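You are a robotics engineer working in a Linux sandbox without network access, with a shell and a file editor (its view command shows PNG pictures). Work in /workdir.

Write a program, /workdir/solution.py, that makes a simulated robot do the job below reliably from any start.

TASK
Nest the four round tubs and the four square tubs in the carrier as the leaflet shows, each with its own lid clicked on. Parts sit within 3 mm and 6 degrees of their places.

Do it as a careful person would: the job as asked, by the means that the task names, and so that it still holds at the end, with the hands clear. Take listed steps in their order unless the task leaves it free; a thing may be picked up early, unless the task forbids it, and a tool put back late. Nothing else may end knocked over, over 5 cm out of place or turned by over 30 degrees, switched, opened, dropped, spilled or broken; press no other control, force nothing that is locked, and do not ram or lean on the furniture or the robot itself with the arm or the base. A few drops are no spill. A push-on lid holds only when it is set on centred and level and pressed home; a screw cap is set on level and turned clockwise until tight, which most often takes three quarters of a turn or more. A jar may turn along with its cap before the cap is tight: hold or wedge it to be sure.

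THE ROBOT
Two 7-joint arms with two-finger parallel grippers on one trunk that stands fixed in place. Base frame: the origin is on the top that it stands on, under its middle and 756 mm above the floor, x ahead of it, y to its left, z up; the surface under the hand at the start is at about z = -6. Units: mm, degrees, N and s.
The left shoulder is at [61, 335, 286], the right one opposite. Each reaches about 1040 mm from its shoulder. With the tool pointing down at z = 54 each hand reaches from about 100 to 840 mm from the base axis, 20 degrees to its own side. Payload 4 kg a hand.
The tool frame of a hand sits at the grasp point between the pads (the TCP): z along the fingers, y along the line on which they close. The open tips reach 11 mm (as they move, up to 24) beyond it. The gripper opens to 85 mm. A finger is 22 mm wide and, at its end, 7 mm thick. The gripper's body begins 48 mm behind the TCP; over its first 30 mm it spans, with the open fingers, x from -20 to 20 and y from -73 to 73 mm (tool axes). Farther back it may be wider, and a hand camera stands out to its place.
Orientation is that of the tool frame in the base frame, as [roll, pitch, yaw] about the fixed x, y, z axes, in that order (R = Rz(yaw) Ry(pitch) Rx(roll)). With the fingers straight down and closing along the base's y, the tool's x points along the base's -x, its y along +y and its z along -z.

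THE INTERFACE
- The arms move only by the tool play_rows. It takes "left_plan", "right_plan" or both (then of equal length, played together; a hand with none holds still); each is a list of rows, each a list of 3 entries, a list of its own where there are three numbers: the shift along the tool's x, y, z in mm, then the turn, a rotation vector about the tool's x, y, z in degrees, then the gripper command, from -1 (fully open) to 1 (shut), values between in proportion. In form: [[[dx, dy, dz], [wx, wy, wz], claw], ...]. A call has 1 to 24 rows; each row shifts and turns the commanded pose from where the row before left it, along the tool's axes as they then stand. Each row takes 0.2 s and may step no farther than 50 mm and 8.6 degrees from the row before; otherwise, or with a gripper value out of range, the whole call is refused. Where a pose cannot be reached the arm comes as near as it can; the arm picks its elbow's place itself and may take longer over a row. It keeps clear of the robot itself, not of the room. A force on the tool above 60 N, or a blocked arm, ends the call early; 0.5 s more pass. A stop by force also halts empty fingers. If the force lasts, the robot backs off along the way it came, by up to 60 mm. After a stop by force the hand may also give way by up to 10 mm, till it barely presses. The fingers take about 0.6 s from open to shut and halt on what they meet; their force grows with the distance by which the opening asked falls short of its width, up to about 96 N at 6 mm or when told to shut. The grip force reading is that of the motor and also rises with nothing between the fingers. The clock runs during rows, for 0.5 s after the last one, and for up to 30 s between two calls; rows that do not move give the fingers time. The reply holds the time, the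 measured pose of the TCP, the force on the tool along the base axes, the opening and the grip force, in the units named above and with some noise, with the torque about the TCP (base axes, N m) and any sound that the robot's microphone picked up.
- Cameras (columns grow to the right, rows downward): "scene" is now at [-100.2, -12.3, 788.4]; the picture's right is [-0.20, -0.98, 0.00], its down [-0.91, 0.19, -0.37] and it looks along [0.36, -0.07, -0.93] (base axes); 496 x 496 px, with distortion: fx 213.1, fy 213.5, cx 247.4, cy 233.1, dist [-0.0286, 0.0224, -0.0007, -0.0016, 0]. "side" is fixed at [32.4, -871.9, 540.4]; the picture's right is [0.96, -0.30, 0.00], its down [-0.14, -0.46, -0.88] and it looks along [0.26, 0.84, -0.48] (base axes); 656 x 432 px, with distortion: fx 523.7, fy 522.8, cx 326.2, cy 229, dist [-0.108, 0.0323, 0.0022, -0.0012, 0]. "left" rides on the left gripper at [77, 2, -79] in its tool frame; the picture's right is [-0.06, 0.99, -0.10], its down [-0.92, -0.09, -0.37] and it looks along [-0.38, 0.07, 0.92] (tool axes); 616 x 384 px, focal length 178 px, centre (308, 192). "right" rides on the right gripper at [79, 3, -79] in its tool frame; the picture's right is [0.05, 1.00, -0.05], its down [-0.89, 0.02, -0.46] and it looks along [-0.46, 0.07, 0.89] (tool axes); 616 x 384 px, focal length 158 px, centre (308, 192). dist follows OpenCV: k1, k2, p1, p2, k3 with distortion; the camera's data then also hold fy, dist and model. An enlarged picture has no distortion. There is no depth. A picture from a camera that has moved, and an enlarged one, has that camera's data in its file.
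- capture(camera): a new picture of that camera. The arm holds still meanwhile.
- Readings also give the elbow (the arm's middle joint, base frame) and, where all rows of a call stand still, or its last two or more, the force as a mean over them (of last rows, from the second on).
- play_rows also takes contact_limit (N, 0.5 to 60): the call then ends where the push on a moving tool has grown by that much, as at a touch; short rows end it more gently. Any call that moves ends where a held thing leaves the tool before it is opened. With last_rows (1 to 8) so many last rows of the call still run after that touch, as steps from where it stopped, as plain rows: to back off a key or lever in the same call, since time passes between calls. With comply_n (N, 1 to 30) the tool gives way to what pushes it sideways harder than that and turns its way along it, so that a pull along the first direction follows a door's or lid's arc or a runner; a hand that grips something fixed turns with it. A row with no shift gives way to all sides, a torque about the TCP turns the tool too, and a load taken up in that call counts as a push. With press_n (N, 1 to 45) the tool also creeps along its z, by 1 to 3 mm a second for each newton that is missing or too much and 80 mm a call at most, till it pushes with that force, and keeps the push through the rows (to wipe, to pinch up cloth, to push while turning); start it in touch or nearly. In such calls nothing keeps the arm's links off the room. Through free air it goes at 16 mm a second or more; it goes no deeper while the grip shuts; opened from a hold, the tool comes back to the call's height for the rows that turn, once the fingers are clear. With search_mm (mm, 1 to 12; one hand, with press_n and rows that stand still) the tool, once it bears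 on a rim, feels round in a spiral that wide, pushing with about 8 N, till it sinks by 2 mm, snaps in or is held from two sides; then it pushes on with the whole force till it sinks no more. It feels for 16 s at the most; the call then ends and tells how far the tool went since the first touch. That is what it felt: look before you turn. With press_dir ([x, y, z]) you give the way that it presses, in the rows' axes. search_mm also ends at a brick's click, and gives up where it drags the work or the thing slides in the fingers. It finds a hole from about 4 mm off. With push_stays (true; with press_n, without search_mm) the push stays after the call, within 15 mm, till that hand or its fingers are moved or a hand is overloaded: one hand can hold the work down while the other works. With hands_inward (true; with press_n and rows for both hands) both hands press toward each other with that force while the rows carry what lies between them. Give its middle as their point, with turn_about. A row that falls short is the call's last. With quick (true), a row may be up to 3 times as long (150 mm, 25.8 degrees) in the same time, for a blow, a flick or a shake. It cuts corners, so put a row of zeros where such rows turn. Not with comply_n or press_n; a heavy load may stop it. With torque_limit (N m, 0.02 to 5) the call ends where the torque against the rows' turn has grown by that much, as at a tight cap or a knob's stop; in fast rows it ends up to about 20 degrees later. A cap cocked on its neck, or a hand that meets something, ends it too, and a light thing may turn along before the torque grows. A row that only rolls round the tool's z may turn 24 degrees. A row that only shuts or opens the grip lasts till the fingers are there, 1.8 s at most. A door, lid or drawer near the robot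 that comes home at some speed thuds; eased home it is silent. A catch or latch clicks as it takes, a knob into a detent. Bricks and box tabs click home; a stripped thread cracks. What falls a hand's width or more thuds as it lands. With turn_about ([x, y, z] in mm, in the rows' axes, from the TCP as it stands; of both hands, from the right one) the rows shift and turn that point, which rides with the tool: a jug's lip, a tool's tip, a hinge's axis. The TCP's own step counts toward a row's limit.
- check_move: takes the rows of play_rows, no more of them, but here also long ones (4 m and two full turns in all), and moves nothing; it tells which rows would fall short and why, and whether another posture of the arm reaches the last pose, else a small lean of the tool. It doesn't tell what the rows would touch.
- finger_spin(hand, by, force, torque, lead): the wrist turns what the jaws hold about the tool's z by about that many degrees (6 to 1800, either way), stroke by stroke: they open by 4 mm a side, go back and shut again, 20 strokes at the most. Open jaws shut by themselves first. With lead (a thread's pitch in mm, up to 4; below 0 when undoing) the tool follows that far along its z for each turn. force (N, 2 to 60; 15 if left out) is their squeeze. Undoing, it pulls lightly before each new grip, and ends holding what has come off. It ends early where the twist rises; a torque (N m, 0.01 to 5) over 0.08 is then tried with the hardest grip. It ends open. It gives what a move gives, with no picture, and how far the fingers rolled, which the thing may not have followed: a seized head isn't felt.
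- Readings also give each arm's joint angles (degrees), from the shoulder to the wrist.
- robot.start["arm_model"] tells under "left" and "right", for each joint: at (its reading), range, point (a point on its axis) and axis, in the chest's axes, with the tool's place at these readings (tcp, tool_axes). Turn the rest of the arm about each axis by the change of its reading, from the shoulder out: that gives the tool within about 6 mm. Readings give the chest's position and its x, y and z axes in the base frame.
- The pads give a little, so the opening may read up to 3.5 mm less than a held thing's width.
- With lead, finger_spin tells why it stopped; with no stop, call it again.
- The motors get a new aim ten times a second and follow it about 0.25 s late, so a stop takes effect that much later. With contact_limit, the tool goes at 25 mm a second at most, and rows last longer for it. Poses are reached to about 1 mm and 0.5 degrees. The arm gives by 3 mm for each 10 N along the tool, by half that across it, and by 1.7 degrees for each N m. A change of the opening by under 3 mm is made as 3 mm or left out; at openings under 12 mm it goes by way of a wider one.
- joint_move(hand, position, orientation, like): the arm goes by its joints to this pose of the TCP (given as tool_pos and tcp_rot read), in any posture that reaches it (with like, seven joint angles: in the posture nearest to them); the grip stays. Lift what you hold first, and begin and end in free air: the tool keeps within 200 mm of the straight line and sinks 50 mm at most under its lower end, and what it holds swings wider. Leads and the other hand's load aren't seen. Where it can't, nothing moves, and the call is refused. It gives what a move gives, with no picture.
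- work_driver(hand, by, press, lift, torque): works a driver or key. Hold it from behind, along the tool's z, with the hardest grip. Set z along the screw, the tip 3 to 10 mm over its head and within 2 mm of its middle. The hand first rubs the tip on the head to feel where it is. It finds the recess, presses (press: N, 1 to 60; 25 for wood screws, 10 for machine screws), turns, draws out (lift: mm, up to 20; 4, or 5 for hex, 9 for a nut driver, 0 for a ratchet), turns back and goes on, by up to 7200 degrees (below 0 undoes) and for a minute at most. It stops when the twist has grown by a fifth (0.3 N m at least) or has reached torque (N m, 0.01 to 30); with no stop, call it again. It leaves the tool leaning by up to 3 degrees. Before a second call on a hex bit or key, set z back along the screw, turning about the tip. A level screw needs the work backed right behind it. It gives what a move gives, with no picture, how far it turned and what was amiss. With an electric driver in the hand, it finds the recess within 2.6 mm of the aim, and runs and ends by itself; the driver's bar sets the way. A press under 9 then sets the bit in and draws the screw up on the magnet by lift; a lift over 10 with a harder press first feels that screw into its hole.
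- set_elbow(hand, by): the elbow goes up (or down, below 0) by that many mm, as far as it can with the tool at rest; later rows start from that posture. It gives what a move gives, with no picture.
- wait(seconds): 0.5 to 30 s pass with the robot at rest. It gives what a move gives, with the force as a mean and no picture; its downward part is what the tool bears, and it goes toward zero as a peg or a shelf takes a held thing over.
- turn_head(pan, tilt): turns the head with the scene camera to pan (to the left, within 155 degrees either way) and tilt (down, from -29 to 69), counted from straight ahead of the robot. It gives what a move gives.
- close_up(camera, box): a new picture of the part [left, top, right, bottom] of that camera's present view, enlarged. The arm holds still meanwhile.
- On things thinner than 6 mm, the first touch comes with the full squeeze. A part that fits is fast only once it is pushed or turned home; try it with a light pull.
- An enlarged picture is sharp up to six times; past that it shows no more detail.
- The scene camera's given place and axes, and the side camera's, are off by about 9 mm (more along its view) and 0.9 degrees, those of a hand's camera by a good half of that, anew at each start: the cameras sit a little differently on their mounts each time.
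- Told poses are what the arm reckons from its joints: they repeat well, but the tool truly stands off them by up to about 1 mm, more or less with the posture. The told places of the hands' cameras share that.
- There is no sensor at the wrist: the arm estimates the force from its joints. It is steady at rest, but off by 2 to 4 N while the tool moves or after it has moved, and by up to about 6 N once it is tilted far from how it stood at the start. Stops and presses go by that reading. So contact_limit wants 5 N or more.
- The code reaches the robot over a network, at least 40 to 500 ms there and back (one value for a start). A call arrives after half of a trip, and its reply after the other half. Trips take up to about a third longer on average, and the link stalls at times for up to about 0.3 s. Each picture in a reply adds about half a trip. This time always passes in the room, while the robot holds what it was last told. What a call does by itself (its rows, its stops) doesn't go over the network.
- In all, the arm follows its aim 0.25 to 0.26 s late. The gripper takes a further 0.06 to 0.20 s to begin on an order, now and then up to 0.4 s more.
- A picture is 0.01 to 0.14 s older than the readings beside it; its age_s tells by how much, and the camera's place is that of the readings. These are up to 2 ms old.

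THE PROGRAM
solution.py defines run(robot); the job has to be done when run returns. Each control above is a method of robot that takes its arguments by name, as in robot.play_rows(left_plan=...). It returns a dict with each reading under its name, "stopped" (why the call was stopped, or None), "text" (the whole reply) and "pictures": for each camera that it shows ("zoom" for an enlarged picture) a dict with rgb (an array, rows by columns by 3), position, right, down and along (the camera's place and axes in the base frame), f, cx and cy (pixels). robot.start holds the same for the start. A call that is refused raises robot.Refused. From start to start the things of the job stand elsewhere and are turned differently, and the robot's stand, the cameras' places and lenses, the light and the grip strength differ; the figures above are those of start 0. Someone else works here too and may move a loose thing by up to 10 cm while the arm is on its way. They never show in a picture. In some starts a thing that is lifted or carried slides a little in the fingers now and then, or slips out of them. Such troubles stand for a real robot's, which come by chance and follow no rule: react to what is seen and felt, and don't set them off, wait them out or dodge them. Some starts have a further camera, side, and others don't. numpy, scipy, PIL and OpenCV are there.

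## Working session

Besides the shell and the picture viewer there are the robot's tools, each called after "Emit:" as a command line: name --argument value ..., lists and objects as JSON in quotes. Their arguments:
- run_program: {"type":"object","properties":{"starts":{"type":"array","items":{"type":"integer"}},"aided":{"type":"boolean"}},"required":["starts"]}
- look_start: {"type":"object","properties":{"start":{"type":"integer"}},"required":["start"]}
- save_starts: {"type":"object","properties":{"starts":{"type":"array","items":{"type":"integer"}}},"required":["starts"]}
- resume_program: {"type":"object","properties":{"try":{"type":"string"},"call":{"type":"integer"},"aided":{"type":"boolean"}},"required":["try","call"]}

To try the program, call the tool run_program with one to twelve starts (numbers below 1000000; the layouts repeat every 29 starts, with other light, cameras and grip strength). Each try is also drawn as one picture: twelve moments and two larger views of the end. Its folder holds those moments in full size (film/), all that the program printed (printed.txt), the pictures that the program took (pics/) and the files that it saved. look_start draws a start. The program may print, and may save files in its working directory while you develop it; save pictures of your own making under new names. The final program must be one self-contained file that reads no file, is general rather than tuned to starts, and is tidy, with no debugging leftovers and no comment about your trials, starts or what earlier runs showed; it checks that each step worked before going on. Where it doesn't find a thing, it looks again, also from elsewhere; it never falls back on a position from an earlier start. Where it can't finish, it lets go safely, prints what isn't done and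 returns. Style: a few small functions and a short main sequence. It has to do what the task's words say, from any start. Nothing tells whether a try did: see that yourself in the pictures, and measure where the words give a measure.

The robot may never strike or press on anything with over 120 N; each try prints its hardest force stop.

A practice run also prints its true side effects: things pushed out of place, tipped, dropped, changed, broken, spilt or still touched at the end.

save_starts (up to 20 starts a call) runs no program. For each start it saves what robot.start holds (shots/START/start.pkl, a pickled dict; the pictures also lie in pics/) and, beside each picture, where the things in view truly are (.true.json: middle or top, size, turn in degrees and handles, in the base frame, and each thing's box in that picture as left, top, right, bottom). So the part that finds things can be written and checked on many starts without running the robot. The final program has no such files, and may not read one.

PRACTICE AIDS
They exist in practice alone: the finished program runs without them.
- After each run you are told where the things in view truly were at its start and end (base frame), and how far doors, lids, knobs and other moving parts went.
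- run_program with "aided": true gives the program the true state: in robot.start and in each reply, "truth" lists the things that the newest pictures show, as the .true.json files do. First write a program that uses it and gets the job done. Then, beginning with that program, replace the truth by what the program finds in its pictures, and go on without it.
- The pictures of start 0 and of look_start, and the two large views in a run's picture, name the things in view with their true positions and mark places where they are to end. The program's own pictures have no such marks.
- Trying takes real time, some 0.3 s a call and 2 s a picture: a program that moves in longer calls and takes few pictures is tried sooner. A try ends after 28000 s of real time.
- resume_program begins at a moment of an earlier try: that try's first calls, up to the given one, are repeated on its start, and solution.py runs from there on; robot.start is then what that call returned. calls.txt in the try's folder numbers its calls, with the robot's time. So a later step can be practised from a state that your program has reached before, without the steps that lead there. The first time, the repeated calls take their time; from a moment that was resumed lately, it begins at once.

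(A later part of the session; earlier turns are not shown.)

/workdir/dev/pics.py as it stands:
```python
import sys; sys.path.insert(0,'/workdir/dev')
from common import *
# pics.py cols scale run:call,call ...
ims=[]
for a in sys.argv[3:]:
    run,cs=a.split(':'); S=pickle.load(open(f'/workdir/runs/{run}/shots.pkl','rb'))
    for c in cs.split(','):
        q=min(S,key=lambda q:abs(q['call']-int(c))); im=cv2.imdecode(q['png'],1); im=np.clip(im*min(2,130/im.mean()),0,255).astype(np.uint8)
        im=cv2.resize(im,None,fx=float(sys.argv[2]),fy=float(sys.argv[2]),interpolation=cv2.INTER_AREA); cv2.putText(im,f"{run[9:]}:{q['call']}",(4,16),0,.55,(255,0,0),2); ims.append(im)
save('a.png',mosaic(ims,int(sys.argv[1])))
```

```bash
cd /workdir && cat sol/b_vision.py && cat dev/hook.py dev/log.py dev/build.sh && ls runs | tail -30
```

```text
# ---------------------------------------------------------------- pictures

def offset(values):
    """The pose of three shifts and a rotation vector."""
    return shift(*values[:3]) @ turn(*values[3:6])


class View:
    """A picture with its camera."""

    def __init__(self, picture, error=(0, 0, 0, 0, 0, 0)):
        self.rgb = picture["rgb"]
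        self.focal, self.centre = picture["f"], np.array([picture["cx"], picture["cy"]])
        self.size = np.array(self.rgb.shape[1::-1])
        self.told = shift(*picture["position"])
        self.told[:3, :3] = np.transpose([picture["right"], picture["down"], picture["along"]])
        self.pose = self.told @ offset(error)
        self.channels = {}

    def depth(self, points):
        return np.maximum((points - self.pose[:3, 3]) @ self.pose[:3, 2], 1.0)

    def project(self, points):
        across = (points - self.pose[:3, 3]) @ self.pose[:3, :2]
        return self.centre + self.focal * across / self.depth(points)[..., None]

    def slide(self, pose, height, point):
        """The pose at another height that keeps a point of it on the same line of sight."""
        sight = self.pose[:3, 3] - apply(pose, point)
        return shift(*sight * (height - pose[2, 3]) / sight[2]) @ pose

    def box(self, centre, radius):
        """The part of the picture, in the picture's proportions, that shows a level disc."""
        angles = np.radians(np.arange(0, 360, 15))
        ring = np.stack([np.cos(angles), np.sin(angles), 0 * angles], 1)
        pixels = np.clip(self.project(centre + radius * ring), 0, self.size)
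        low, high = pixels.min(0), pixels.max(0)
        half = self.size / 2 * max(1 / 6, *((high - low) / self.size))
        middle = np.clip((low + high) / 2, half, self.size - half)
        return [int(round(v)) for v in (*(middle - half), *(middle + half))]

    def channel(self, hue):
        """Brightness against the surroundings (no hue), or the amount of a hue once the colour cast is taken out."""
        if hue not in self.channels:
            rgb = cv2.GaussianBlur(self.rgb.astype(np.float32), (0, 0), 0.7)
            grey = rgb.mean(2)
            if hue is None:
                image = grey / (cv2.blur(cv2.blur(grey, (41, 41)), (41, 41)) + 10)
            else:
                lit = rgb[grey >= np.percentile(grey, 40)][::7] + 1
                rgb = rgb / np.median(lit / lit.mean(1, keepdims=True), axis=0) / np.median(lit)
                angles = np.radians(np.array([0, 120, 240]) - hue)
                image = np.maximum(rgb @ np.cos(angles) - 0.7 * abs(rgb @ np.sin(angles)), -0.05)
            self.channels[hue] = image.astype(np.float32)
        return self.channels[hue]

    def sample(self, hue, points, blur):
        """A channel at a grid of points, blurred by so many mm; NaN outside the picture."""
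        sigma = blur * self.focal / np.median(self.depth(points))
        image = cv2.GaussianBlur(self.channel(hue), (0, 0), min(sigma, 8))
        pixels = (self.project(points) - 0.5).astype(np.float32)
        return cv2.remap(image, pixels, None, cv2.INTER_LINEAR, borderValue=np.nan)


def evidence(contour, contrast):
    """Contrast squashed to -1..1, so that a long faint line outweighs a short strong one."""
    usual = (0.03 if contour.stripe else 0.15) if contour.hue is None else (0.02 if contour.stripe else 0.08)
    contrast = np.nan_to_num(contrast)
    return np.maximum(contrast / (abs(contrast) + usual), 0 if contour.stripe else -0.3)


def contrast_maps(view, contour, grid, cell):
    """For 24 directions, how much each cell of a level grid looks like the contour."""
    image = view.sample(contour.hue, grid, max(0.5, 0.5 * cell))
    pixel = np.median(view.depth(grid)) / view.focal
    gap = max(2.2, 1.6 * cell, 2 * pixel) / cell
    beside = [cv2.warpAffine(image, np.array([[1, 0, -gap * np.cos(a)], [0, 1, -gap * np.sin(a)]]),
                             image.shape[::-1], borderValue=np.nan) for a in np.radians(np.arange(0, 360, 15))]
    if contour.stripe:
        return 2 * [evidence(contour, image - np.maximum(beside[k], beside[k - 12])) for k in range(12)]
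    return [evidence(contour, beside[k - 12] - beside[k]) for k in range(24)]


def colour_fit(view, thing, places):
    """From 0.5 to 1, how well the colour about each place suits a lid, which is coloured, or a tub, which is clear."""
    if thing.hue is None:
        return 1.0
    colour = view.sample(thing.hue, places + (thing.height - 12) * UP, 0.3 * thing.half)
    coloured = np.clip(np.nan_to_num(colour) / 0.08 - 0.7, 0, 1)
    return 0.5 + 0.5 * (coloured if isinstance(thing, Lid) else 1 - coloured)


def search(view, thing, guess, radius, cell, swing=180.0):
    """The best upright pose at the guess's height, within `radius` and `swing` of it, and its score."""
    step = np.degrees(2.2 * cell / thing.radius)
    steps = int(min(swing, thing.period / 2) / step + 0.5)
    yaws = yaw_of(guess) + step * np.arange(-steps, steps + 1)
    inner, border = int(radius / cell), int(1.05 * thing.radius * thing.scale / cell) + 4
    ticks = cell * np.arange(-inner - border, inner + border + 1)
    grid = np.stack(np.meshgrid(ticks, ticks, [0.0]), -1)[:, :, 0] + guess[:3, 3]
    size = 2 * inner + 1
    scores, votes = np.zeros((len(yaws), size, size), np.float32), 0
    for contour in thing.contours_from(view, guess, 48):
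        maps = contrast_maps(view, contour, grid + contour.points[:, 2].mean() * thing.scale * UP, cell)
        votes += len(contour.points)
        for score, yaw in zip(scores, yaws):
            cells = np.rint(apply(turn(z=yaw), contour.points) * thing.scale / cell).astype(int) + border
            ways = np.rint((np.degrees(np.arctan2(contour.normals[:, 1], contour.normals[:, 0])) + yaw) / 15)
            for (column, row, _), way in zip(cells, ways.astype(int) % 24):
                score += maps[way][row:row + size, column:column + size]
    grid = grid[border:-border, border:-border]
    scores *= colour_fit(view, thing, grid) / votes
    best, row, column = np.unravel_index(scores.argmax(), scores.shape)
    return upright(*grid[row, column], yaws[best]), scores.max()


def best_of(finds):
    return max(finds, key=lambda found: found[1])


def search_any_size(view, thing, guess, *limits):
    """Like `search`, for a thing whose apparent size is in doubt: it is tried nearer and farther."""
    sight = view.pose[:3, 3] - guess[:3, 3]
    shares = np.arange(-0.15, 0.16, 0.03)
    return best_of(search(view, thing, shift(*sight * share) @ guess, *limits) for share in shares)


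class Sighting:
    """Where one view shows a thing's contours, looked for within `reach` of where a pose puts them."""

    def __init__(self, view, thing, pose, reach):
        self.view, self.thing = view, thing
        found = [self.trace(contour, pose, reach) for contour in thing.contours_from(view, pose, 120)]
        self.points, self.pixels, self.across, self.weights = (np.concatenate(a) for a in zip(*found))

    def trace(self, contour, pose, reach):
        view, points = self.view, apply(pose, contour.points * self.thing.scale)
        pixels = view.project(points)
        outward, along = (view.project(points + v @ pose[:3, :3].T) - pixels
                          for v in (contour.normals, np.cross(UP, contour.normals)))
        across = unit(along[:, ::-1] * [1, -1])
        across *= np.sign(np.sum(across * outward, axis=1, keepdims=True))
        per_mm = (view.focal / view.depth(points))[:, None]
        offsets = np.arange(-reach - 3, reach + 3.01, 0.1)
        lines = pixels[:, None] + (across * per_mm)[:, None] * offsets[:, None]
        profile = np.mean([cv2.remap(view.channel(contour.hue), (lines + t * along[:, None] - 0.5).astype(np.float32),
                                     None, cv2.INTER_LINEAR, borderValue=np.nan) for t in (-1, -0.5, 0, 0.5, 1)], 0)
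        if contour.stripe:
            contrast = -200 * gaussian_filter1d(profile, 10, order=2, truncate=5, mode="nearest")
        else:
            sigma = max(4.0, 1.5 * reach, 10 / per_mm.mean())
            contrast = -3.5 * sigma * gaussian_filter1d(profile, sigma, order=1, mode="nearest")
        contrast = np.nan_to_num(contrast[:, 30:-30])
        peaks = (contrast > np.roll(contrast, 1, 1)) & (contrast >= np.roll(contrast, -1, 1))
        peaks[:, [0, -1]] = False
        strength = np.maximum(evidence(contour, contrast), 0) * peaks
        best = (strength * (1 - 0.5 * (offsets[30:-30] / reach) ** 2)).argmax(1)
        rows = np.arange(len(best))
        return contour.points, lines[rows, best + 30], across / per_mm, strength[rows, best]

    def gaps(self, pose):
        pixels = self.view.project(apply(pose, self.points * self.thing.scale))
        return np.sum((pixels - self.pixels) * self.across, axis=1)

    def misfit(self, pose, tolerance):
        """Residuals for least squares, in which far-off points count little."""
        gaps = self.gaps(pose) / tolerance
        return self.weights * np.sign(gaps) * np.sqrt(np.log1p(gaps ** 2))

    def support(self, pose):
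        return np.mean(self.weights * (abs(self.gaps(pose)) < 0.6))


# Doubts about a guessed pose: three shifts and three turns.
AT_ITS_HEIGHT = (20, 20, 0.01, 0.01, 0.01, 20)
NEAR_ITS_HEIGHT = (20, 20, 0.8, 0.01, 0.01, 20)
AT_ANY_HEIGHT = (20, 20, 20, 0.01, 0.01, 20)
ANY_WAY = (20, 20, 20, 5, 5, 20)


def refine(view, thing, guess, doubt, reaches=(2.0, 1.2)):
    """The pose near the guess that fits the contours best, and its support from 0 to 1."""
    values = np.zeros(6)
    doubt = np.array(doubt, float) * [1, 1, 1, 1, 1, 1 if thing.period else 0]

    def misfit(trial):
        return np.append(sighting.misfit(guess @ offset(trial * doubt), reach / 4), trial)

    for reach in reaches:
        sighting = Sighting(view, thing, guess @ offset(values * doubt), reach)
        values = least_squares(misfit, values, method="lm", max_nfev=150, ftol=1e-4).x
    pose = guess @ offset(values * doubt)
    return pose, sighting.support(pose)


def find(view, thing, guess, radius, doubt=AT_ITS_HEIGHT, swing=180.0):
    """The thing's pose within `radius` of the guess, and its support."""
    cell = np.clip(radius / 20, 0.7, 1.5)
    return refine(view, thing, search(view, thing, guess, radius, cell, swing)[0], doubt)


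def measure(view, thing, guess, radius, swing=180.0):
    """Like `find`, for a close view. Reflections and other walls offer wrong outlines, so several fits compete."""
    level = upright(*guess[:3, 3], yaw_of(guess))
    starts = [search(view, thing, shift(0, 0, z) @ level, radius, 0.7, swing)[0] for z in (-4.5, -1.5, 1.5, 4.5)]
    return best_of(refine(view, thing, start, AT_ANY_HEIGHT) for start in [guess] + starts)


def find_loose(view, part, guess, radius, doubt):
    """Like `find`, for a part that stands alone and must not be taken for its tub or lid."""
    pose, support = find(view, part, guess, radius, doubt)
    return pose, support * colour_fit(view, part, pose[None, None, :3, 3]).item()


def calibrate(views, carrier, leeway):
    """From views of the carrier, how a hand camera sits off its told place. Also corrects the carrier's pose and scale."""
    guess, scale, values = carrier.pose, carrier.scale, np.zeros(13)
    doubt = np.concatenate([[6, 6, 10, 0.6, 0.6, 0.6], leeway])

    def adopt(trial):
        trial = trial * doubt
        for view in views:
            view.pose = view.told @ offset(trial)
        carrier.pose, carrier.scale = guess @ offset(trial[6:]), scale + trial[12]

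    def misfit(trial):
        adopt(trial)
        return np.concatenate([s.misfit(carrier.pose, tolerance) for s in sightings] + [trial])

    starts = [refine(view, carrier, search_any_size(view, carrier, guess, 50, 3.0, 8)[0], ANY_WAY, (5, 2))[0]
              for view in views]
    for tolerance in (3.0, 0.6, 0.3):
        sightings = [Sighting(view, carrier, start, 1.5) for view, start in zip(views, starts)]
        values = least_squares(misfit, values, method="lm", max_nfev=400, ftol=1e-5).x
        adopt(values)
        starts = [carrier.pose] * len(views)
    return (values * doubt)[:6], np.mean([s.support(carrier.pose) for s in sightings])



# ================= development recorder (never part of the final program)
import pickle as _pickle, time as _time, traceback as _tb, sys as _sys
class _Rec:
    def __init__(s,robot):
        s._r=robot; s.start=robot.start; s.Refused=robot.Refused; s.shots=[]; s.last=dict(robot.start); s.truth={t['name']:t for t in robot.start.get('truth',[])}; s.n=0; s.log=open('moves.txt','w')
    def __getattr__(s,name):
        f=getattr(s._r,name)
        def call(**k):
            r=f(**k); s.n+=1
            st=[]; fr=_sys._getframe(1); part=None
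            while fr and fr.f_code.co_name!='run':
                st.append(fr.f_code.co_name)
                if part is None and hasattr(fr.f_locals.get('part'),'name'): part=fr.f_locals['part'].name
                fr=fr.f_back
            if 'truth' in r: s.truth.update({t['name']:t for t in r['truth']})
            if 'time_s' in r:
                s.last=r
                h=k.get('hand') or ('left' if 'left_plan' in k else 'right')
                extra=[l for l in r['text'].split('\n') if not l.startswith(('left_','right_','chest','head','time','left joints','right joints'))]
                extra=[e.replace("the force on the tool changed by as much as was asked; the commanded pose now lies on the row's line, as far along as the tool got",'CONTACT') for e in extra]
                t=s.truth.get(part)
                line=f"{s.n} {r['time_s']} {h[0]} {'<'.join(x for x in st if x not in('play','follow'))[:50]} {r[h+'_tool_pos']} {r[h+'_tcp_rot']} F{r[h+'_wrist_force']} w{r[h+'_gripper_width']} ez{r[h+'_elbow'][2]:.0f} q {'/'.join('%.0f'%q for q in r[h+'_joint angles'])} {(t['centre'],t['yaw'],t['tilt']) if t else ''} {extra or ''}".replace(', ',',').replace('.0,',',')
                print(line,file=s.log,flush=True)
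                if any('CONTACT' not in e and e!='heard: snap' and 'mean' not in e and 'stops so far' not in e for e in extra): s.bang=getattr(s,'__dict__').get('bang',0)+1; s.bang<5 and print('!',s.n,h[0],st[2:4],str(extra)[-110:])
            for key,p in r.get('pictures',{}).items():
                q={a:b for a,b in p.items() if a!='rgb'}; q['png']=cv2.imencode('.png',p['rgb'])[1]; h=k.get('camera'); q['hand']=h; q['call']=s.n; q['stack']=st; q['part']=part
                if h in('left','right'): q['tp']=s.last[h+'_tool_pos']; q['trot']=s.last[h+'_tcp_rot']; q['width']=s.last[h+'_gripper_width']
                q['truth']=dict(s.truth); q['error']=getattr(_sys._getframe(1).f_locals.get('self'),'camera_error',np.zeros(6)).copy()
                s.shots.append(q)
            return r
        return call
def note(*a):
    out=[]; th=None; pose=None
    for x in a:
        if isinstance(x,Thing): th=x; pose=x.pose; out.append(x.name)
        elif isinstance(x,np.ndarray) and x.shape==(4,4): pose=x
        elif isinstance(x,np.ndarray): out.append(str(np.round(x,1).tolist()).replace(' ',''))
        elif isinstance(x,(float,np.floating)): out.append('%.2f'%x)
        else: out.append(str(x))
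    if th is not None and pose is not None:
        t=_R.truth.get('tub carrier' if th.name=='carrier' else th.name); c=apply(pose,UP*th.height*th.scale/2)
        out.append('at'+str(np.round(c,1).tolist()).replace(' ',''))
        if t: out.append('ERR'+str(np.round(c-t['centre'],1).tolist()).replace(' ','')+(' a%.1f'%wrap(yaw_of(pose)-t['yaw'],th.period) if th.period else '')+(' TILT%s'%t['tilt'] if t['tilt'] else ''))
    line=f'{_R.n} '+' '.join(out); print('#',line,file=_R.log,flush=True)
_run=run
def run(robot):
    global _R
    _R=_Rec(robot); t0=_time.time(); c0=_time.process_time()
    try: _run(_R)
    except Exception: print(_tb.format_exc()); raise
    finally:
        if _R.truth:
            T=_R.truth; c=T['tub carrier']; P=upright(*c['centre'][:2],c['foot_top_z'][0],c['yaw']); sc=c['size'][0]/228; out=[]
            for sq in (0,1):
                for th in [x for lv in range(4) for x in (Tub(lv,sq),Lid(Tub(lv,sq)))]:
                    t=T.get(th.name)
                    if t:
                        e=apply(inverse(P),t['centre'])-np.array([58 if sq else -58,0,4.8+th.rise+th.height/2])*sc; a=wrap(t['yaw']-c['yaw'],90)*sq
                        out.append('%.1f'%np.hypot(*e[:2])+('z%.0f'%e[2] if abs(e[2])>1.4 else '')+('a%.0f'%a if abs(a)>2 else ''))
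            print('END',' '.join(out))
        _pickle.dump(_R.shots,open('shots.pkl','wb')); print('real %.0f cpu %.0f pics %d'%(_time.time()-t0,_time.process_time()-c0,len(_R.shots)))
import sys,re
run,a,b=sys.argv[1],int(sys.argv[2]),int(sys.argv[3]); only=len(sys.argv)>4
for l in open(f'/workdir/runs/{run}/moves.txt'):
    n=int(l.lstrip('# ').split()[0])
    if a<=n<=b and (l[0]=='#' or not only):
        if l[0]!='#':
            w=l.split(' ',4); st=[x for x in w[3].split('<') if x not in('line','go','carry','fit')][:2]; l=' '.join([w[0],w[2],'<'.join(st),re.sub(r' ez\d+ q \S+|\[?.stops so far[^\]]*\]','',w[4])])
        print(l.rstrip()[:210])
#!/bin/sh
# dev build: with recorder and notes. "final": without.
cd /workdir
if [ "$1" = final ]; then cat sol/*.py | grep -v '^ *note(' > solution.py; else cat sol/*.py dev/hook.py > solution.py; fi
python3 -m py_compile solution.py && wc -l solution.py
014_start9
015_start1
015_start11
015_start12
015_start2
015_start3
015_start4
015_start7
015_start8
016_start4
016_start8
017_start1
017_start12
017_start14
017_start15
017_start16
017_start17
017_start7
018_start18
018_start19
018_start21
018_start22
018_start23
018_start25
018_start26
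018_start27
018_start28
018_start34
018_start35
018_start39
```

```bash
cd /workdir && grep -n "TROUBLE" runs/018_start22/moves.txt | head; grep "^#" runs/018_start22/moves.txt | grep -n "tiny round lid" | head -20; cat runs/018_start22/printed.txt
```

```text
145:# 137 TROUBLE medium round tub it is not where it was
526:# 432 TROUBLE tiny round lid the tiny round lid is not seen in its nest
16:# 76 survey tiny round lid 0.90 at[251.9,647.3,31.1] ERR[0.9,-0.7,1.1]
186:# 391 move tiny round lid 2.65 left 0 345.00 16.30 False
187:# 398 see tiny round lid 0.91 at[251.5,647.6,29.7] ERR[0.5,-0.4,-0.3]
188:# 400 see tiny round lid 0.91 at[251.4,647.8,29.5] ERR[0.4,-0.2,-0.5]
189:# 406 held tiny round lid 0.61 0.60 2.85 [-0.4,0.1,-0.3] at[250.5,648.5,127.0] ERR[-0.5,0.5,-1.0]
194:# 410 held tiny round lid 0.61 0.60 3.60 [-0.3,0.1,-0.7] at[213.0,150.0,150.6] ERR[-1.0,0.0,-2.4] TILT1
196:# 414 held tiny round lid 0.60 0.60 3.32 [0.1,-0.3,-0.4] at[290.7,171.7,106.4] ERR[-0.3,-0.3,-1.6]
197:# 425 down tiny round lid [-0.7,0.1,-5.2]
201:# 432 nest tiny round lid 0.06 4.81 resid [-6.4,-12.8] left at[280.4,183.0,39.2] ERR[64.4,32.0,-115.8]
202:# 432 TROUBLE tiny round lid the tiny round lid is not seen in its nest
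204:# 437 seek tiny round lid 0.05 at[73.5,122.2,28.5] ERR[-128.5,-57.8,-215.5] TILT1
205:# 439 seek tiny round lid 0.07 at[246.5,275.0,28.5] ERR[-133.5,58.0,-215.5]
206:# 441 seek tiny round lid 0.07 at[268.7,135.3,8.1] ERR[-121.3,99.3,-235.9]
207:# 447 seek tiny round lid 0.22 at[413.9,-17.1,28.6] ERR[-9.1,3.9,-13.4] TILT78
208:# 449 seek tiny round lid 0.20 at[153.4,-198.2,28.8] ERR[-269.6,-177.2,-13.2] TILT78
209:# 455 seek tiny round lid 0.20 at[151.5,-192.4,29.2] ERR[-271.5,-171.4,-12.8] TILT78
210:# 458 seek tiny round lid 0.10 at[264.7,530.0,28.4] ERR[-158.3,551.0,-13.6] TILT78
211:# 460 seek tiny round lid 0.14 at[265.1,501.4,8.2] ERR[-157.9,522.4,-33.8] TILT78
212:# 462 seek tiny round lid 0.12 at[246.9,522.7,8.0] ERR[-176.1,543.7,-34.0] TILT78
213:# 464 seek tiny round lid 0.08 at[251.7,512.4,8.0] ERR[-171.3,533.4,-34.0] TILT78
medium round tub: it is not where it was
tiny round lid: the tiny round lid is not seen in its nest
! 443 l ['make_room', 'go'] ['heard: thud']
Stopped, the tiny round lid is lost. Not done: tiny square lid, tiny round lid, small square lid, small round lid, medium square lid, medium round lid, large square lid, large round lid
END 1.8 349.8z-57 1.4 377.3z-41 141.1z-10 312.8z-26 239.6z15 234.3z2 0.9 2.0 382.6z-41a-10 0.9 308.1z-26a-25 0.9 487.6z-10a-15
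real 787 cpu 47 pics 132
```

```bash
cd /workdir && python3 dev/log.py 018_start22 410 433; python3 dev/pics.py 2 1 018_start22:414,432,434
```

```text
# 410 held tiny round lid 0.61 0.60 3.60 [-0.3,0.1,-0.7] at[213.0,150.0,150.6] ERR[-1.0,0.0,-2.4] TILT1
411 l travel<put_in [290,172.1,179.4] [180,0,16.0] F[1.1,0.2,-1.0] w14.5 ([290,172,153.0],-59,0)
412 l settle<travel [291,172.1,134.9] [180,0,16.0] F[0.9,-0.2,-1.0] w14.5 ([291,172,108.0],-59,0)
# 413 check large round tub 0.47 0.20 at[290.2,172.4,42.1] ERR[0.2,-0.6,-0.9]
# 414 held tiny round lid 0.60 0.60 3.32 [0.1,-0.3,-0.4] at[290.7,171.7,106.4] ERR[-0.3,-0.3,-1.6]
415 l settle<put_in [289.6,172.8,124.1] [180,0,16.0] F[0.4,-1.1,0.1] w14.5 ([290,173,97.0],-59,0)
416 l lower<feel_down [290.2,172.6,77.5] [180,0,16.0] F[1,-1,-1.1] w14.5 ([290,173,51.0],-59,0)
417 l settle<set_on_rim [290.2,172.7,77.3] [180,0,16.0] F[1.1,-0.9,-0.9] w14.5 ([290,173,50.0],-59,0)
418 l settle<set_on_rim [290.4,171.8,76.4] [180,0,16.0] F[0.6,-1.2,-1.3] w14.5 ([291,172,49.0],-59,0)
419 l lower<set_on_rim [289.8,172,69.4] [179.4,-0.1,16.0] F[0.9,-1.8,-1.1] w14.5 ([290,172,43.0],-59,1)
420 l press_until_click<click_on [290,172.1,67.5] [179.5,-0.1,16.1] F[0.3,-0.9,3.2] w14.5 ([290,172,41.0],-59,1)
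421 l press_until_click<click_on [288.8,172.5,66.9] [179.3,-0.3,16.1] F[0.9,-0.8,10.4] w14.5 ([289,172,40.0],-59,1)
422 l press_until_click<click_on [289,172.4,65.2] [179.3,-0.3,16.1] F[0,-0.5,13.2] w14.5 ([289,172,40.0],-59,0)
423 l press_until_click<click_on [289.1,172.1,63.0] [179.3,-0.3,16.1] F[-0.1,-0.5,15.0] w14.5 ([289,172,40.0],-59,0)
424 l press_until_click<click_on [289.3,172.5,61.4] [179.2,-0.4,16.1] F[0.4,-0.5,18.4] w14.5 ([290,172,38.0],-59,1) ['heard: snap']
425 l press_until_click<click_on [289.4,172.2,62.3] [179.4,-0.1,16.1] F[0.6,-0.5,2.5] w14.5 ([289,172,39.0],-59,0)
# 425 down tiny round lid [-0.7,0.1,-5.2]
426 l lift<line_up [289.2,172.2,62.6] [179.4,-0.1,16.1] F[0.2,-0.5,0.3] w14.5 ([289,172,40.0],-59,0)
427 l settle<line_up [290.6,172.8,63.5] [179.9,0,16.1] F[0.1,-0.5,-0.3] w14.5 ([291,173,41.0],-59,0)
428 l jaws<loosen [290.6,172.8,63.3] [179.9,0,16.1] F[0.1,-0.5,-0.4] w18.9 ([291,172,40.0],-59,0)
429 l lift<let_go [290.6,173.1,83.4] [179.9,-0.1,16.1] F[-0.7,-0.1,-2.6] w18.9 ([291,173,60.0],-59,0)
430 l rise<travel [290.3,172.5,177.6] [179.9,-0.2,16.1] F[0,-0.7,-0.9] w18.9 ([290,172,154.0],-59,0)
431 l travel<peer [215.2,151.2,178.6] [179.9,-0.1,16.6] F[1.1,0.4,-1.8] w18.9 ([215,151,155.0],-59,0)
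# 432 nest large round tub 0.75 0.79 resid [0.3,-0.0] left at[290.7,172.5,42.1] ERR[0.7,-0.5,-0.9]
# 432 nest medium round tub 0.71 1.49 resid [0.3,-0.0] left at[291.0,172.3,35.7] ERR[0.0,0.3,-1.3]
# 432 nest small round tub 0.47 -12.00 resid [2.6,0.1] left at[292.2,172.7,29.4] ERR[77.2,21.7,-115.6]
# 432 nest tiny round lid 0.06 4.81 resid [-6.4,-12.8] left at[280.4,183.0,39.2] ERR[64.4,32.0,-115.8]
# 432 TROUBLE tiny round lid the tiny round lid is not seen in its nest
433 l rise<travel [217.1,150.5,267.3] [179.8,0,16.7] F[0.3,-1.1,-0.7] w19.1 ([217,150,244.0],-58,0)
```

View /workdir/view/a.png

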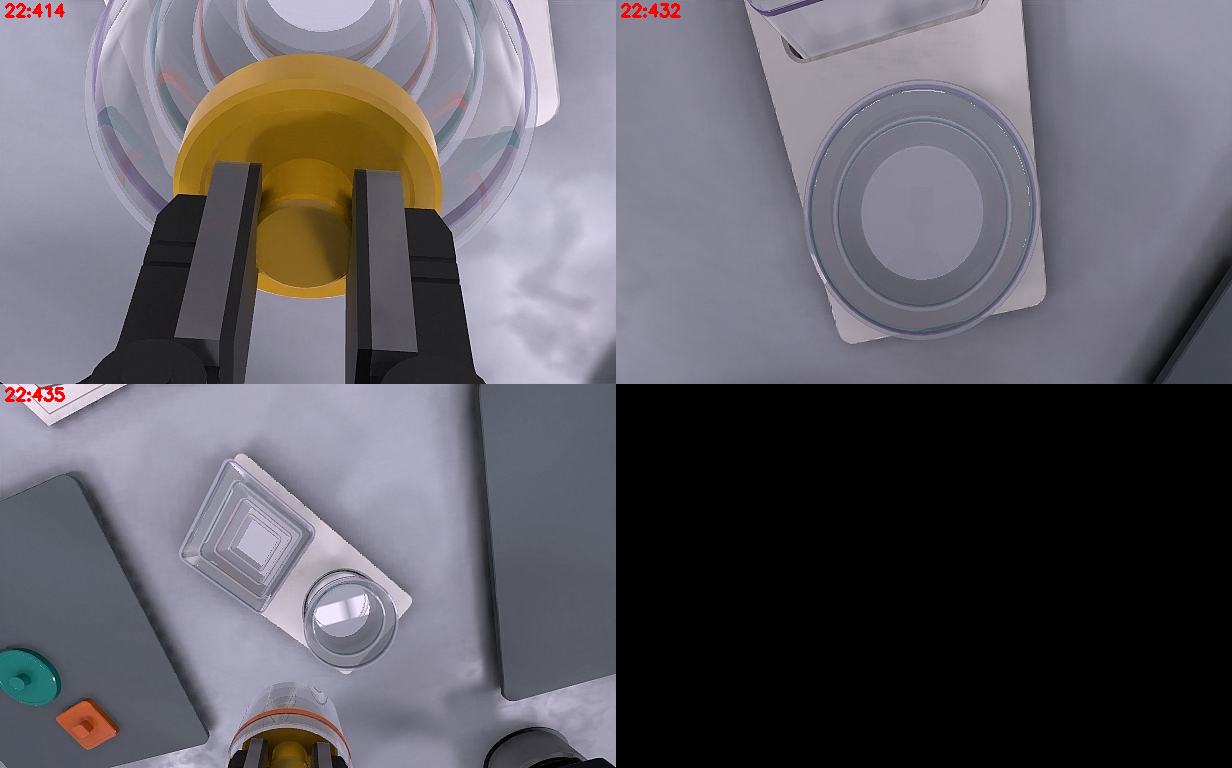

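```bash
cd /workdir && grep "^#.* cal " runs/018_start22/moves.txt | tail -2; grep "^#.*move small round tub" runs/018_start22/moves.txt; grep "jaws" runs/018_start22/moves.txt | awk '{print $1,$3,$4,$8}' | sed 's/<carry.*fit//' | tr '\n' ';' | cut -c1-1800; echo
```

```text
# 50 cal carrier [-3.3,2.1,-7.8,-0.1,0.0,-0.1] 0.55 0.94 at[337.9,201.4,9.1] ERR[-0.1,-0.6,-0.9] a-0.3
# 50 cal carrier [0.6,-7.6,-2.5,0.6,0.1,0.2] 0.49 0.94 at[337.1,202.3,9.2] ERR[-0.9,0.3,-0.8] a-0.1
# 263 move small round tub 20.87 left -6 30.00 15.00 True
# 286 move small round tub 1.92 left 0 15.52 16.32 False
3 l jaws w0.0;4 r jaws w0.0;77 l jaws<loosen<pick_up<<lambda><persist w42.4;85 l jaws<grasp<pick_up<<lambda><persist w52.7;98 l jaws<loosen<let_go<put_in<<lambda><persi w42.8;106 r jaws<loosen<pick_up<<lambda><persist w43.7;114 r jaws<grasp<pick_up<<lambda><persist w54.0;127 r jaws<loosen<let_go<put_in<<lambda><persi w44.1;132 r jaws<loosen<pick_up<<lambda><persist w26.9;154 r jaws<loosen<pick_up<<lambda><persist w26.9;161 r jaws<grasp<pick_up<<lambda><persist w37.6;175 r jaws<loosen<let_go<put_in<<lambda><persi w27.5;183 l jaws<loosen<pick_up<<lambda><persist w28.8;191 l jaws<grasp<pick_up<<lambda><persist w39.3;206 l jaws<loosen<let_go<put_in<<lambda><persi w29.2;211 l jaws<loosen<shift_over<set_right<centre<fit<<lambd w29.2;216 l jaws<grasp<shift_over<set_right<centre<fit<<lambda w38.9;225 l jaws<loosen<let_go<shift_over<set_right<centre<fit w28.8;233 r jaws<loosen<pick_up<<lambda><persist w13.7;241 r jaws<grasp<pick_up<<lambda><persist w23.9;259 r jaws<loosen<let_go<put_in<<lambda><persi w13.7;267 l jaws<loosen<pick_up<<lambda><persist w11.5;275 l jaws<grasp<pick_up<<lambda><persist w22.1;285 l jaws<loosen<let_go<put_aside<<lambda><pe w12.0;287 l jaws<loosen<pick_up<<lambda><persist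 w12.0;296 l jaws<grasp<pick_up<<lambda><persist w21.6;315 l jaws<loosen<let_go<put_in<<lambda><persi w11.5;322 l jaws<loosen<pick_up<<lambda><persist w0.0;330 l jaws<grasp<pick_up<<lambda><persist w9.7;345 l jaws<loosen<let_go<put_in<<lambda><persi w0.0;350 l jaws<loosen<pick_up<<lambda><persist w0.0;358 l jaws<grasp<pick_up<<lambda><persist w4.4;374 l jaws<loosen<let_go<put_in<<lambda><persi w0.0;379 l jaws<nudge<set_right<centre<fit<<lambda><persist w0.0;395 l jaws<loosen<pick_up<<lambda><persist w24.8;403 l jaws<grasp<pick_up<<lambda><persist w14.5;428 l jaws<loosen<let_go<put_in<<lam
```

```bash
cd /workdir && cat runs/018_start28/printed.txt; grep -n "TROUBLE" runs/018_start28/moves.txt | head -12
```

```text
! 463 l ['go', 'peer'] ud', 'stopped in row 6 (left hand): the held thing left the tool; the commanded pose is now the measured one']
tiny square lid: it slipped out of the fingers
tiny square lid: something is in the left hand's way
! 518 l ['line', 'settle']  passed its limit at 66 N (the readings are from after the stop); the commanded pose is now the measured one']
tiny square lid: the left hand does not get to its place
! 521 l ['line', 'rise']  N', 'stopped in row 3 (left hand): the held thing left the tool; the commanded pose is now the measured one']
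tiny square lid: it is not where it was
tiny square lid: something is in the left hand's way
Stopped, the tiny square lid is lost. Not done: tiny square lid, tiny round lid, small square lid, small round lid, medium square lid, medium round lid, large square lid, large round lid
END 1.7 353.0z-61 2.7 315.3z-45 0.7 370.1z-29 1.7 366.0z-13 0.4 0.9 416.8z-45a31 0.4 353.6z-29a9 1.1 278.7z198a29
real 1090 cpu 66 pics 177
547:# 463 TROUBLE tiny square lid it slipped out of the fingers
591:# 490 TROUBLE tiny square lid something is in the left hand's way
638:# 520 TROUBLE tiny square lid the left hand does not get to its place
729:# 594 TROUBLE tiny square lid it is not where it was
770:# 618 TROUBLE tiny square lid something is in the left hand's way
```

```bash
cd /workdir; python3 dev/log.py 018_start28 452 492 | cut -c1-190
```

```text
# 452 see tiny square lid 0.87 at[368.3,-137.1,27.9] ERR[0.3,-0.1,1.9] a-0.1
453 l settle<pick_up [367.5,-137.1,84.1] [-179.9,-0.3,8.7] F[-1.9,0.2,2.4] w26.0 ([368,-137,26.0],-171,0)
# 454 see tiny square lid 0.82 at[368.3,-136.8,27.2] ERR[0.3,0.2,1.2] a-0.1
455 l settle<grasp [369.7,-136.6,70.7] [179.9,0.1,9.1] F[-1.6,0.8,1.9] w26.0 ([368,-137,26.0],-171,0)
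456 l settle<grasp [368.3,-137.3,69.9] [180,-0.1,9.1] F[-2.2,1.6,1.2] w26.0 ([368,-137,26.0],-171,0)
457 l lower<feel_down [368.2,-136.3,55.3] [180,0,9.1] F[-1.6,0.1,2.5] w26.0 ([368,-137,26.0],-171,0)
458 l jaws<grasp [368.1,-136.4,55.3] [180,0,9.1] F[-1.5,0.2,2.7] w15.5 ([368,-136,26.0],-171,0)
459 l lift<pick_up [368.1,-135.7,70.6] [180,-0.1,9.1] F[-2.2,0.1,-1.0] w15.5 ([368,-136,42.0],-171,0)
460 l rise<pick_up [369.3,-136.2,158.9] [180,0,9.2] F[-1.7,-0.7,0.0] w15.5 ([369,-136,130.0],-171,0)
# 461 held tiny square lid 0.60 0.59 1.84 [-0.3,-0.4,-0.7] at[369.1,-136.5,130.1] ERR[0.1,-0.5,0.1] a-0.1
462 l rise<travel [369.3,-136.3,176.0] [180,-0.1,9.1] F[-2.1,-0.3,-1.1] w15.5 ([369,-136,147.0],-171,0)
463 l travel<peer [343.5,-4.3,176.2] [179.8,0.2,9.5] F[-0.9,-1,0.5] w8.0 ([367,-84,26.0],-55,180) ['heard: thud','stopped in row 6 (left hand): the held thing left the tool; the commanded po
# 463 TROUBLE tiny square lid it slipped out of the fingers
464 l rise<travel [343.4,-3.8,267.2] [179.7,0.1,9.5] F[-1,0,-0.7] w8.0 ([367,-84,26.0],-55,180)
465 l travel<seek_carrier [258.2,310.4,265.4] [-179.9,0.2,31.8] F[0,-1,0.5] w8.0 ([367,-84,26.0],-55,180)
# 466 seek carrier 0.29 at[302.2,336.7,7.7] ERR[1.2,-0.3,-0.3] a0.0
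467 r travel<overviews [354.5,-75.6,329.2] [-179.9,0.2,40.9] F[0.9,0,0.1] w0.0 ([367,-84,26.0],-55,180)
468 r settle<travel [354.2,-76.3,266.0] [-180,0,40.7] F[1.2,0.5,2.1] w0.0 ([367,-84,26.0],-55,180)
# 469 seek tiny square lid 0.41 at[365.2,-87.6,26.3] ERR[-1.8,-3.6,0.3] a-0.1 TILT180
470 r travel<seek [319.4,-69.4,266.4] [-179.7,-0.1,-21.7] F[1.5,0.7,0.3] w0.0 ([367,-84,26.0],-55,180)
471 r settle<travel [318.2,-68.6,145.4] [180,0.1,-21.6] F[0.8,0.1,1.6] w0.0 ([367,-84,26.0],-55,180)
# 472 seek2 tiny square lid 0.57 at[362.7,-75.0,6.8] ERR[-4.3,9.0,-19.2] a-0.2 TILT180
473 l travel<peer [282.5,330.9,265.4] [-179.8,-0.1,11.7] F[-2.9,0,0.0] w8.0 ([356,347,23.0],-169,0)
474 l settle<travel [281.2,330.6,176.4] [179.8,0,11.4] F[-0.9,0.6,0.3] w7.6 ([356,347,23.0],-169,0)
# 475 nest large square tub 0.60 0.95 resid [-0.6,-1.4] left at[356.9,347.4,42.0] ERR[-0.1,-0.6,-1.0] a-0.4
# 475 nest medium square tub 0.63 1.19 resid [-0.6,-1.4] left at[356.7,346.9,35.4] ERR[-0.3,-0.1,-0.6] a0.5
# 475 nest small square tub 0.74 0.69 resid [-0.6,-1.4] left at[356.8,347.1,28.8] ERR[-0.2,-0.9,-0.2] a0.5
# 475 nest tiny square tub 0.54 0.58 resid [-0.6,-1.4] left at[356.1,346.9,22.2] ERR[0.1,-0.1,-0.8] a0.2
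# 475 error medium square tub [-0.4,0.3] 0.89
# 475 error small square tub [-0.2,0.1] -0.07
# 475 error tiny square tub [-0.8,-0.3] -0.44
# 475 error medium square tub [-0.4,0.3] 0.89
# 475 error small square tub [-0.2,0.1] -0.07
# 475 error tiny square tub [-0.8,-0.3] -0.44
# 475 error medium square tub [-0.4,0.3] 0.89
# 475 error small square tub [-0.2,0.1] -0.07
# 475 error tiny square tub [-0.8,-0.3] -0.44
# 475 error medium square tub [-0.4,0.3] 0.89
# 475 error small square tub [-0.2,0.1] -0.07
# 475 error tiny square tub [-0.8,-0.3] -0.44
# 475 move tiny square lid 6.37 left 0 304.79 11.16 False
476 r rise<travel [318.1,-68.5,330.5] [-179.9,0,-21.6] F[0.6,-0.2,0.0] w0.0 ([367,-84,26.0],-55,180)
477 r travel<make_room [312.3,-397.7,331.2] [180,0,-14.6] F[2.1,-0.1,-0.1] w0.0 ([367,-84,26.0],-55,180)
478 r unwind<make_room [312.1,-397.5,331.3] [179.8,0,-14.6] F[2,0.3,0.2] w0.0 ([367,-84,26.0],-55,180)
479 l rise<travel [281.6,329.8,329.8] [179.9,-0.3,11.4] F[-1.6,-1.3,-0.6] w8.0 ([367,-84,26.0],-55,180)
480 l travel<limber_up [318.5,331,329.6] [179.9,0.1,0.1] F[-1.9,0.2,0.2] w8.0 ([367,-84,26.0],-55,180)
481 l unwind<limber_up [317.6,331.9,329.3] [-180,-0.1,0.1] F[-2.6,0,0.7] w8.0 ([367,-84,26.0],-55,180)
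482 l jaws<loosen [318,331.4,329.9] [179.9,0.1,0.1] F[-1.8,-0.2,-0.6] w26.0 ([367,-84,26.0],-55,180)
483 l travel<pick_up [363.5,-74.5,329.7] [179.9,-0.1,-55.3] F[-1,-1.2,1.5] w25.6 ([367,-84,26.0],-55,180)
484 l settle<travel [362.4,-74.8,84.4] [179.9,0,-55.3] F[-0.9,-0.7,0.3] w25.6 ([367,-84,26.0],-55,180)
# 485 see tiny square lid 0.52 at[364.9,-74.7,14.7] ERR[-2.1,9.3,-11.3] a-0.3 TILT180
486 l settle<pick_up [365.1,-74.3,71.5] [179.9,-0.1,-55.3] F[-2.5,-0.4,2.2] w25.6 ([367,-84,26.0],-55,180)
# 487 see tiny square lid 0.53 at[364.3,-74.4,16.4] ERR[-2.7,9.6,-9.6] a-0.3 TILT180
488 l settle<grasp [364.8,-74.7,59.7] [-179.5,0.4,-55.3] F[-1,0.6,1.5] w26.0 ([366,-85,27.0],-54,177)
489 l lower<feel_down [365.1,-74.6,57.8] [-179.7,-0.1,-55.2] F[-1,0.7,0.7] w25.6 ([365,-86,28.0],-55,170) ['stopped in row 3 (left hand): CONTACT']
490 l lower<feel_down [364.8,-74.7,57.9] [-179.8,-0.1,-55.2] F[-1.4,-0.1,-0.2] w25.6 ([365,-86,28.0],-55,170) ['stopped in row 2 (left hand): CONTACT']
# 490 TROUBLE tiny square lid something is in the left hand's way
491 l rise<travel [365.9,-75.3,265.1] [-179.8,-0.1,-55.2] F[-1.5,-0.5,0.2] w25.6 ([362,-86,26.0],-59,180)
492 l travel<seek_carrier [259.5,311,265.3] [180,0.2,31.7] F[-1.9,-1.7,-0.7] w25.6 ([362,-86,26.0],-59,180)
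```

```bash
cd /workdir && python3 dev/pics.py 2 1 018_start28:462,473,483,485
```

```text
(no output)
```

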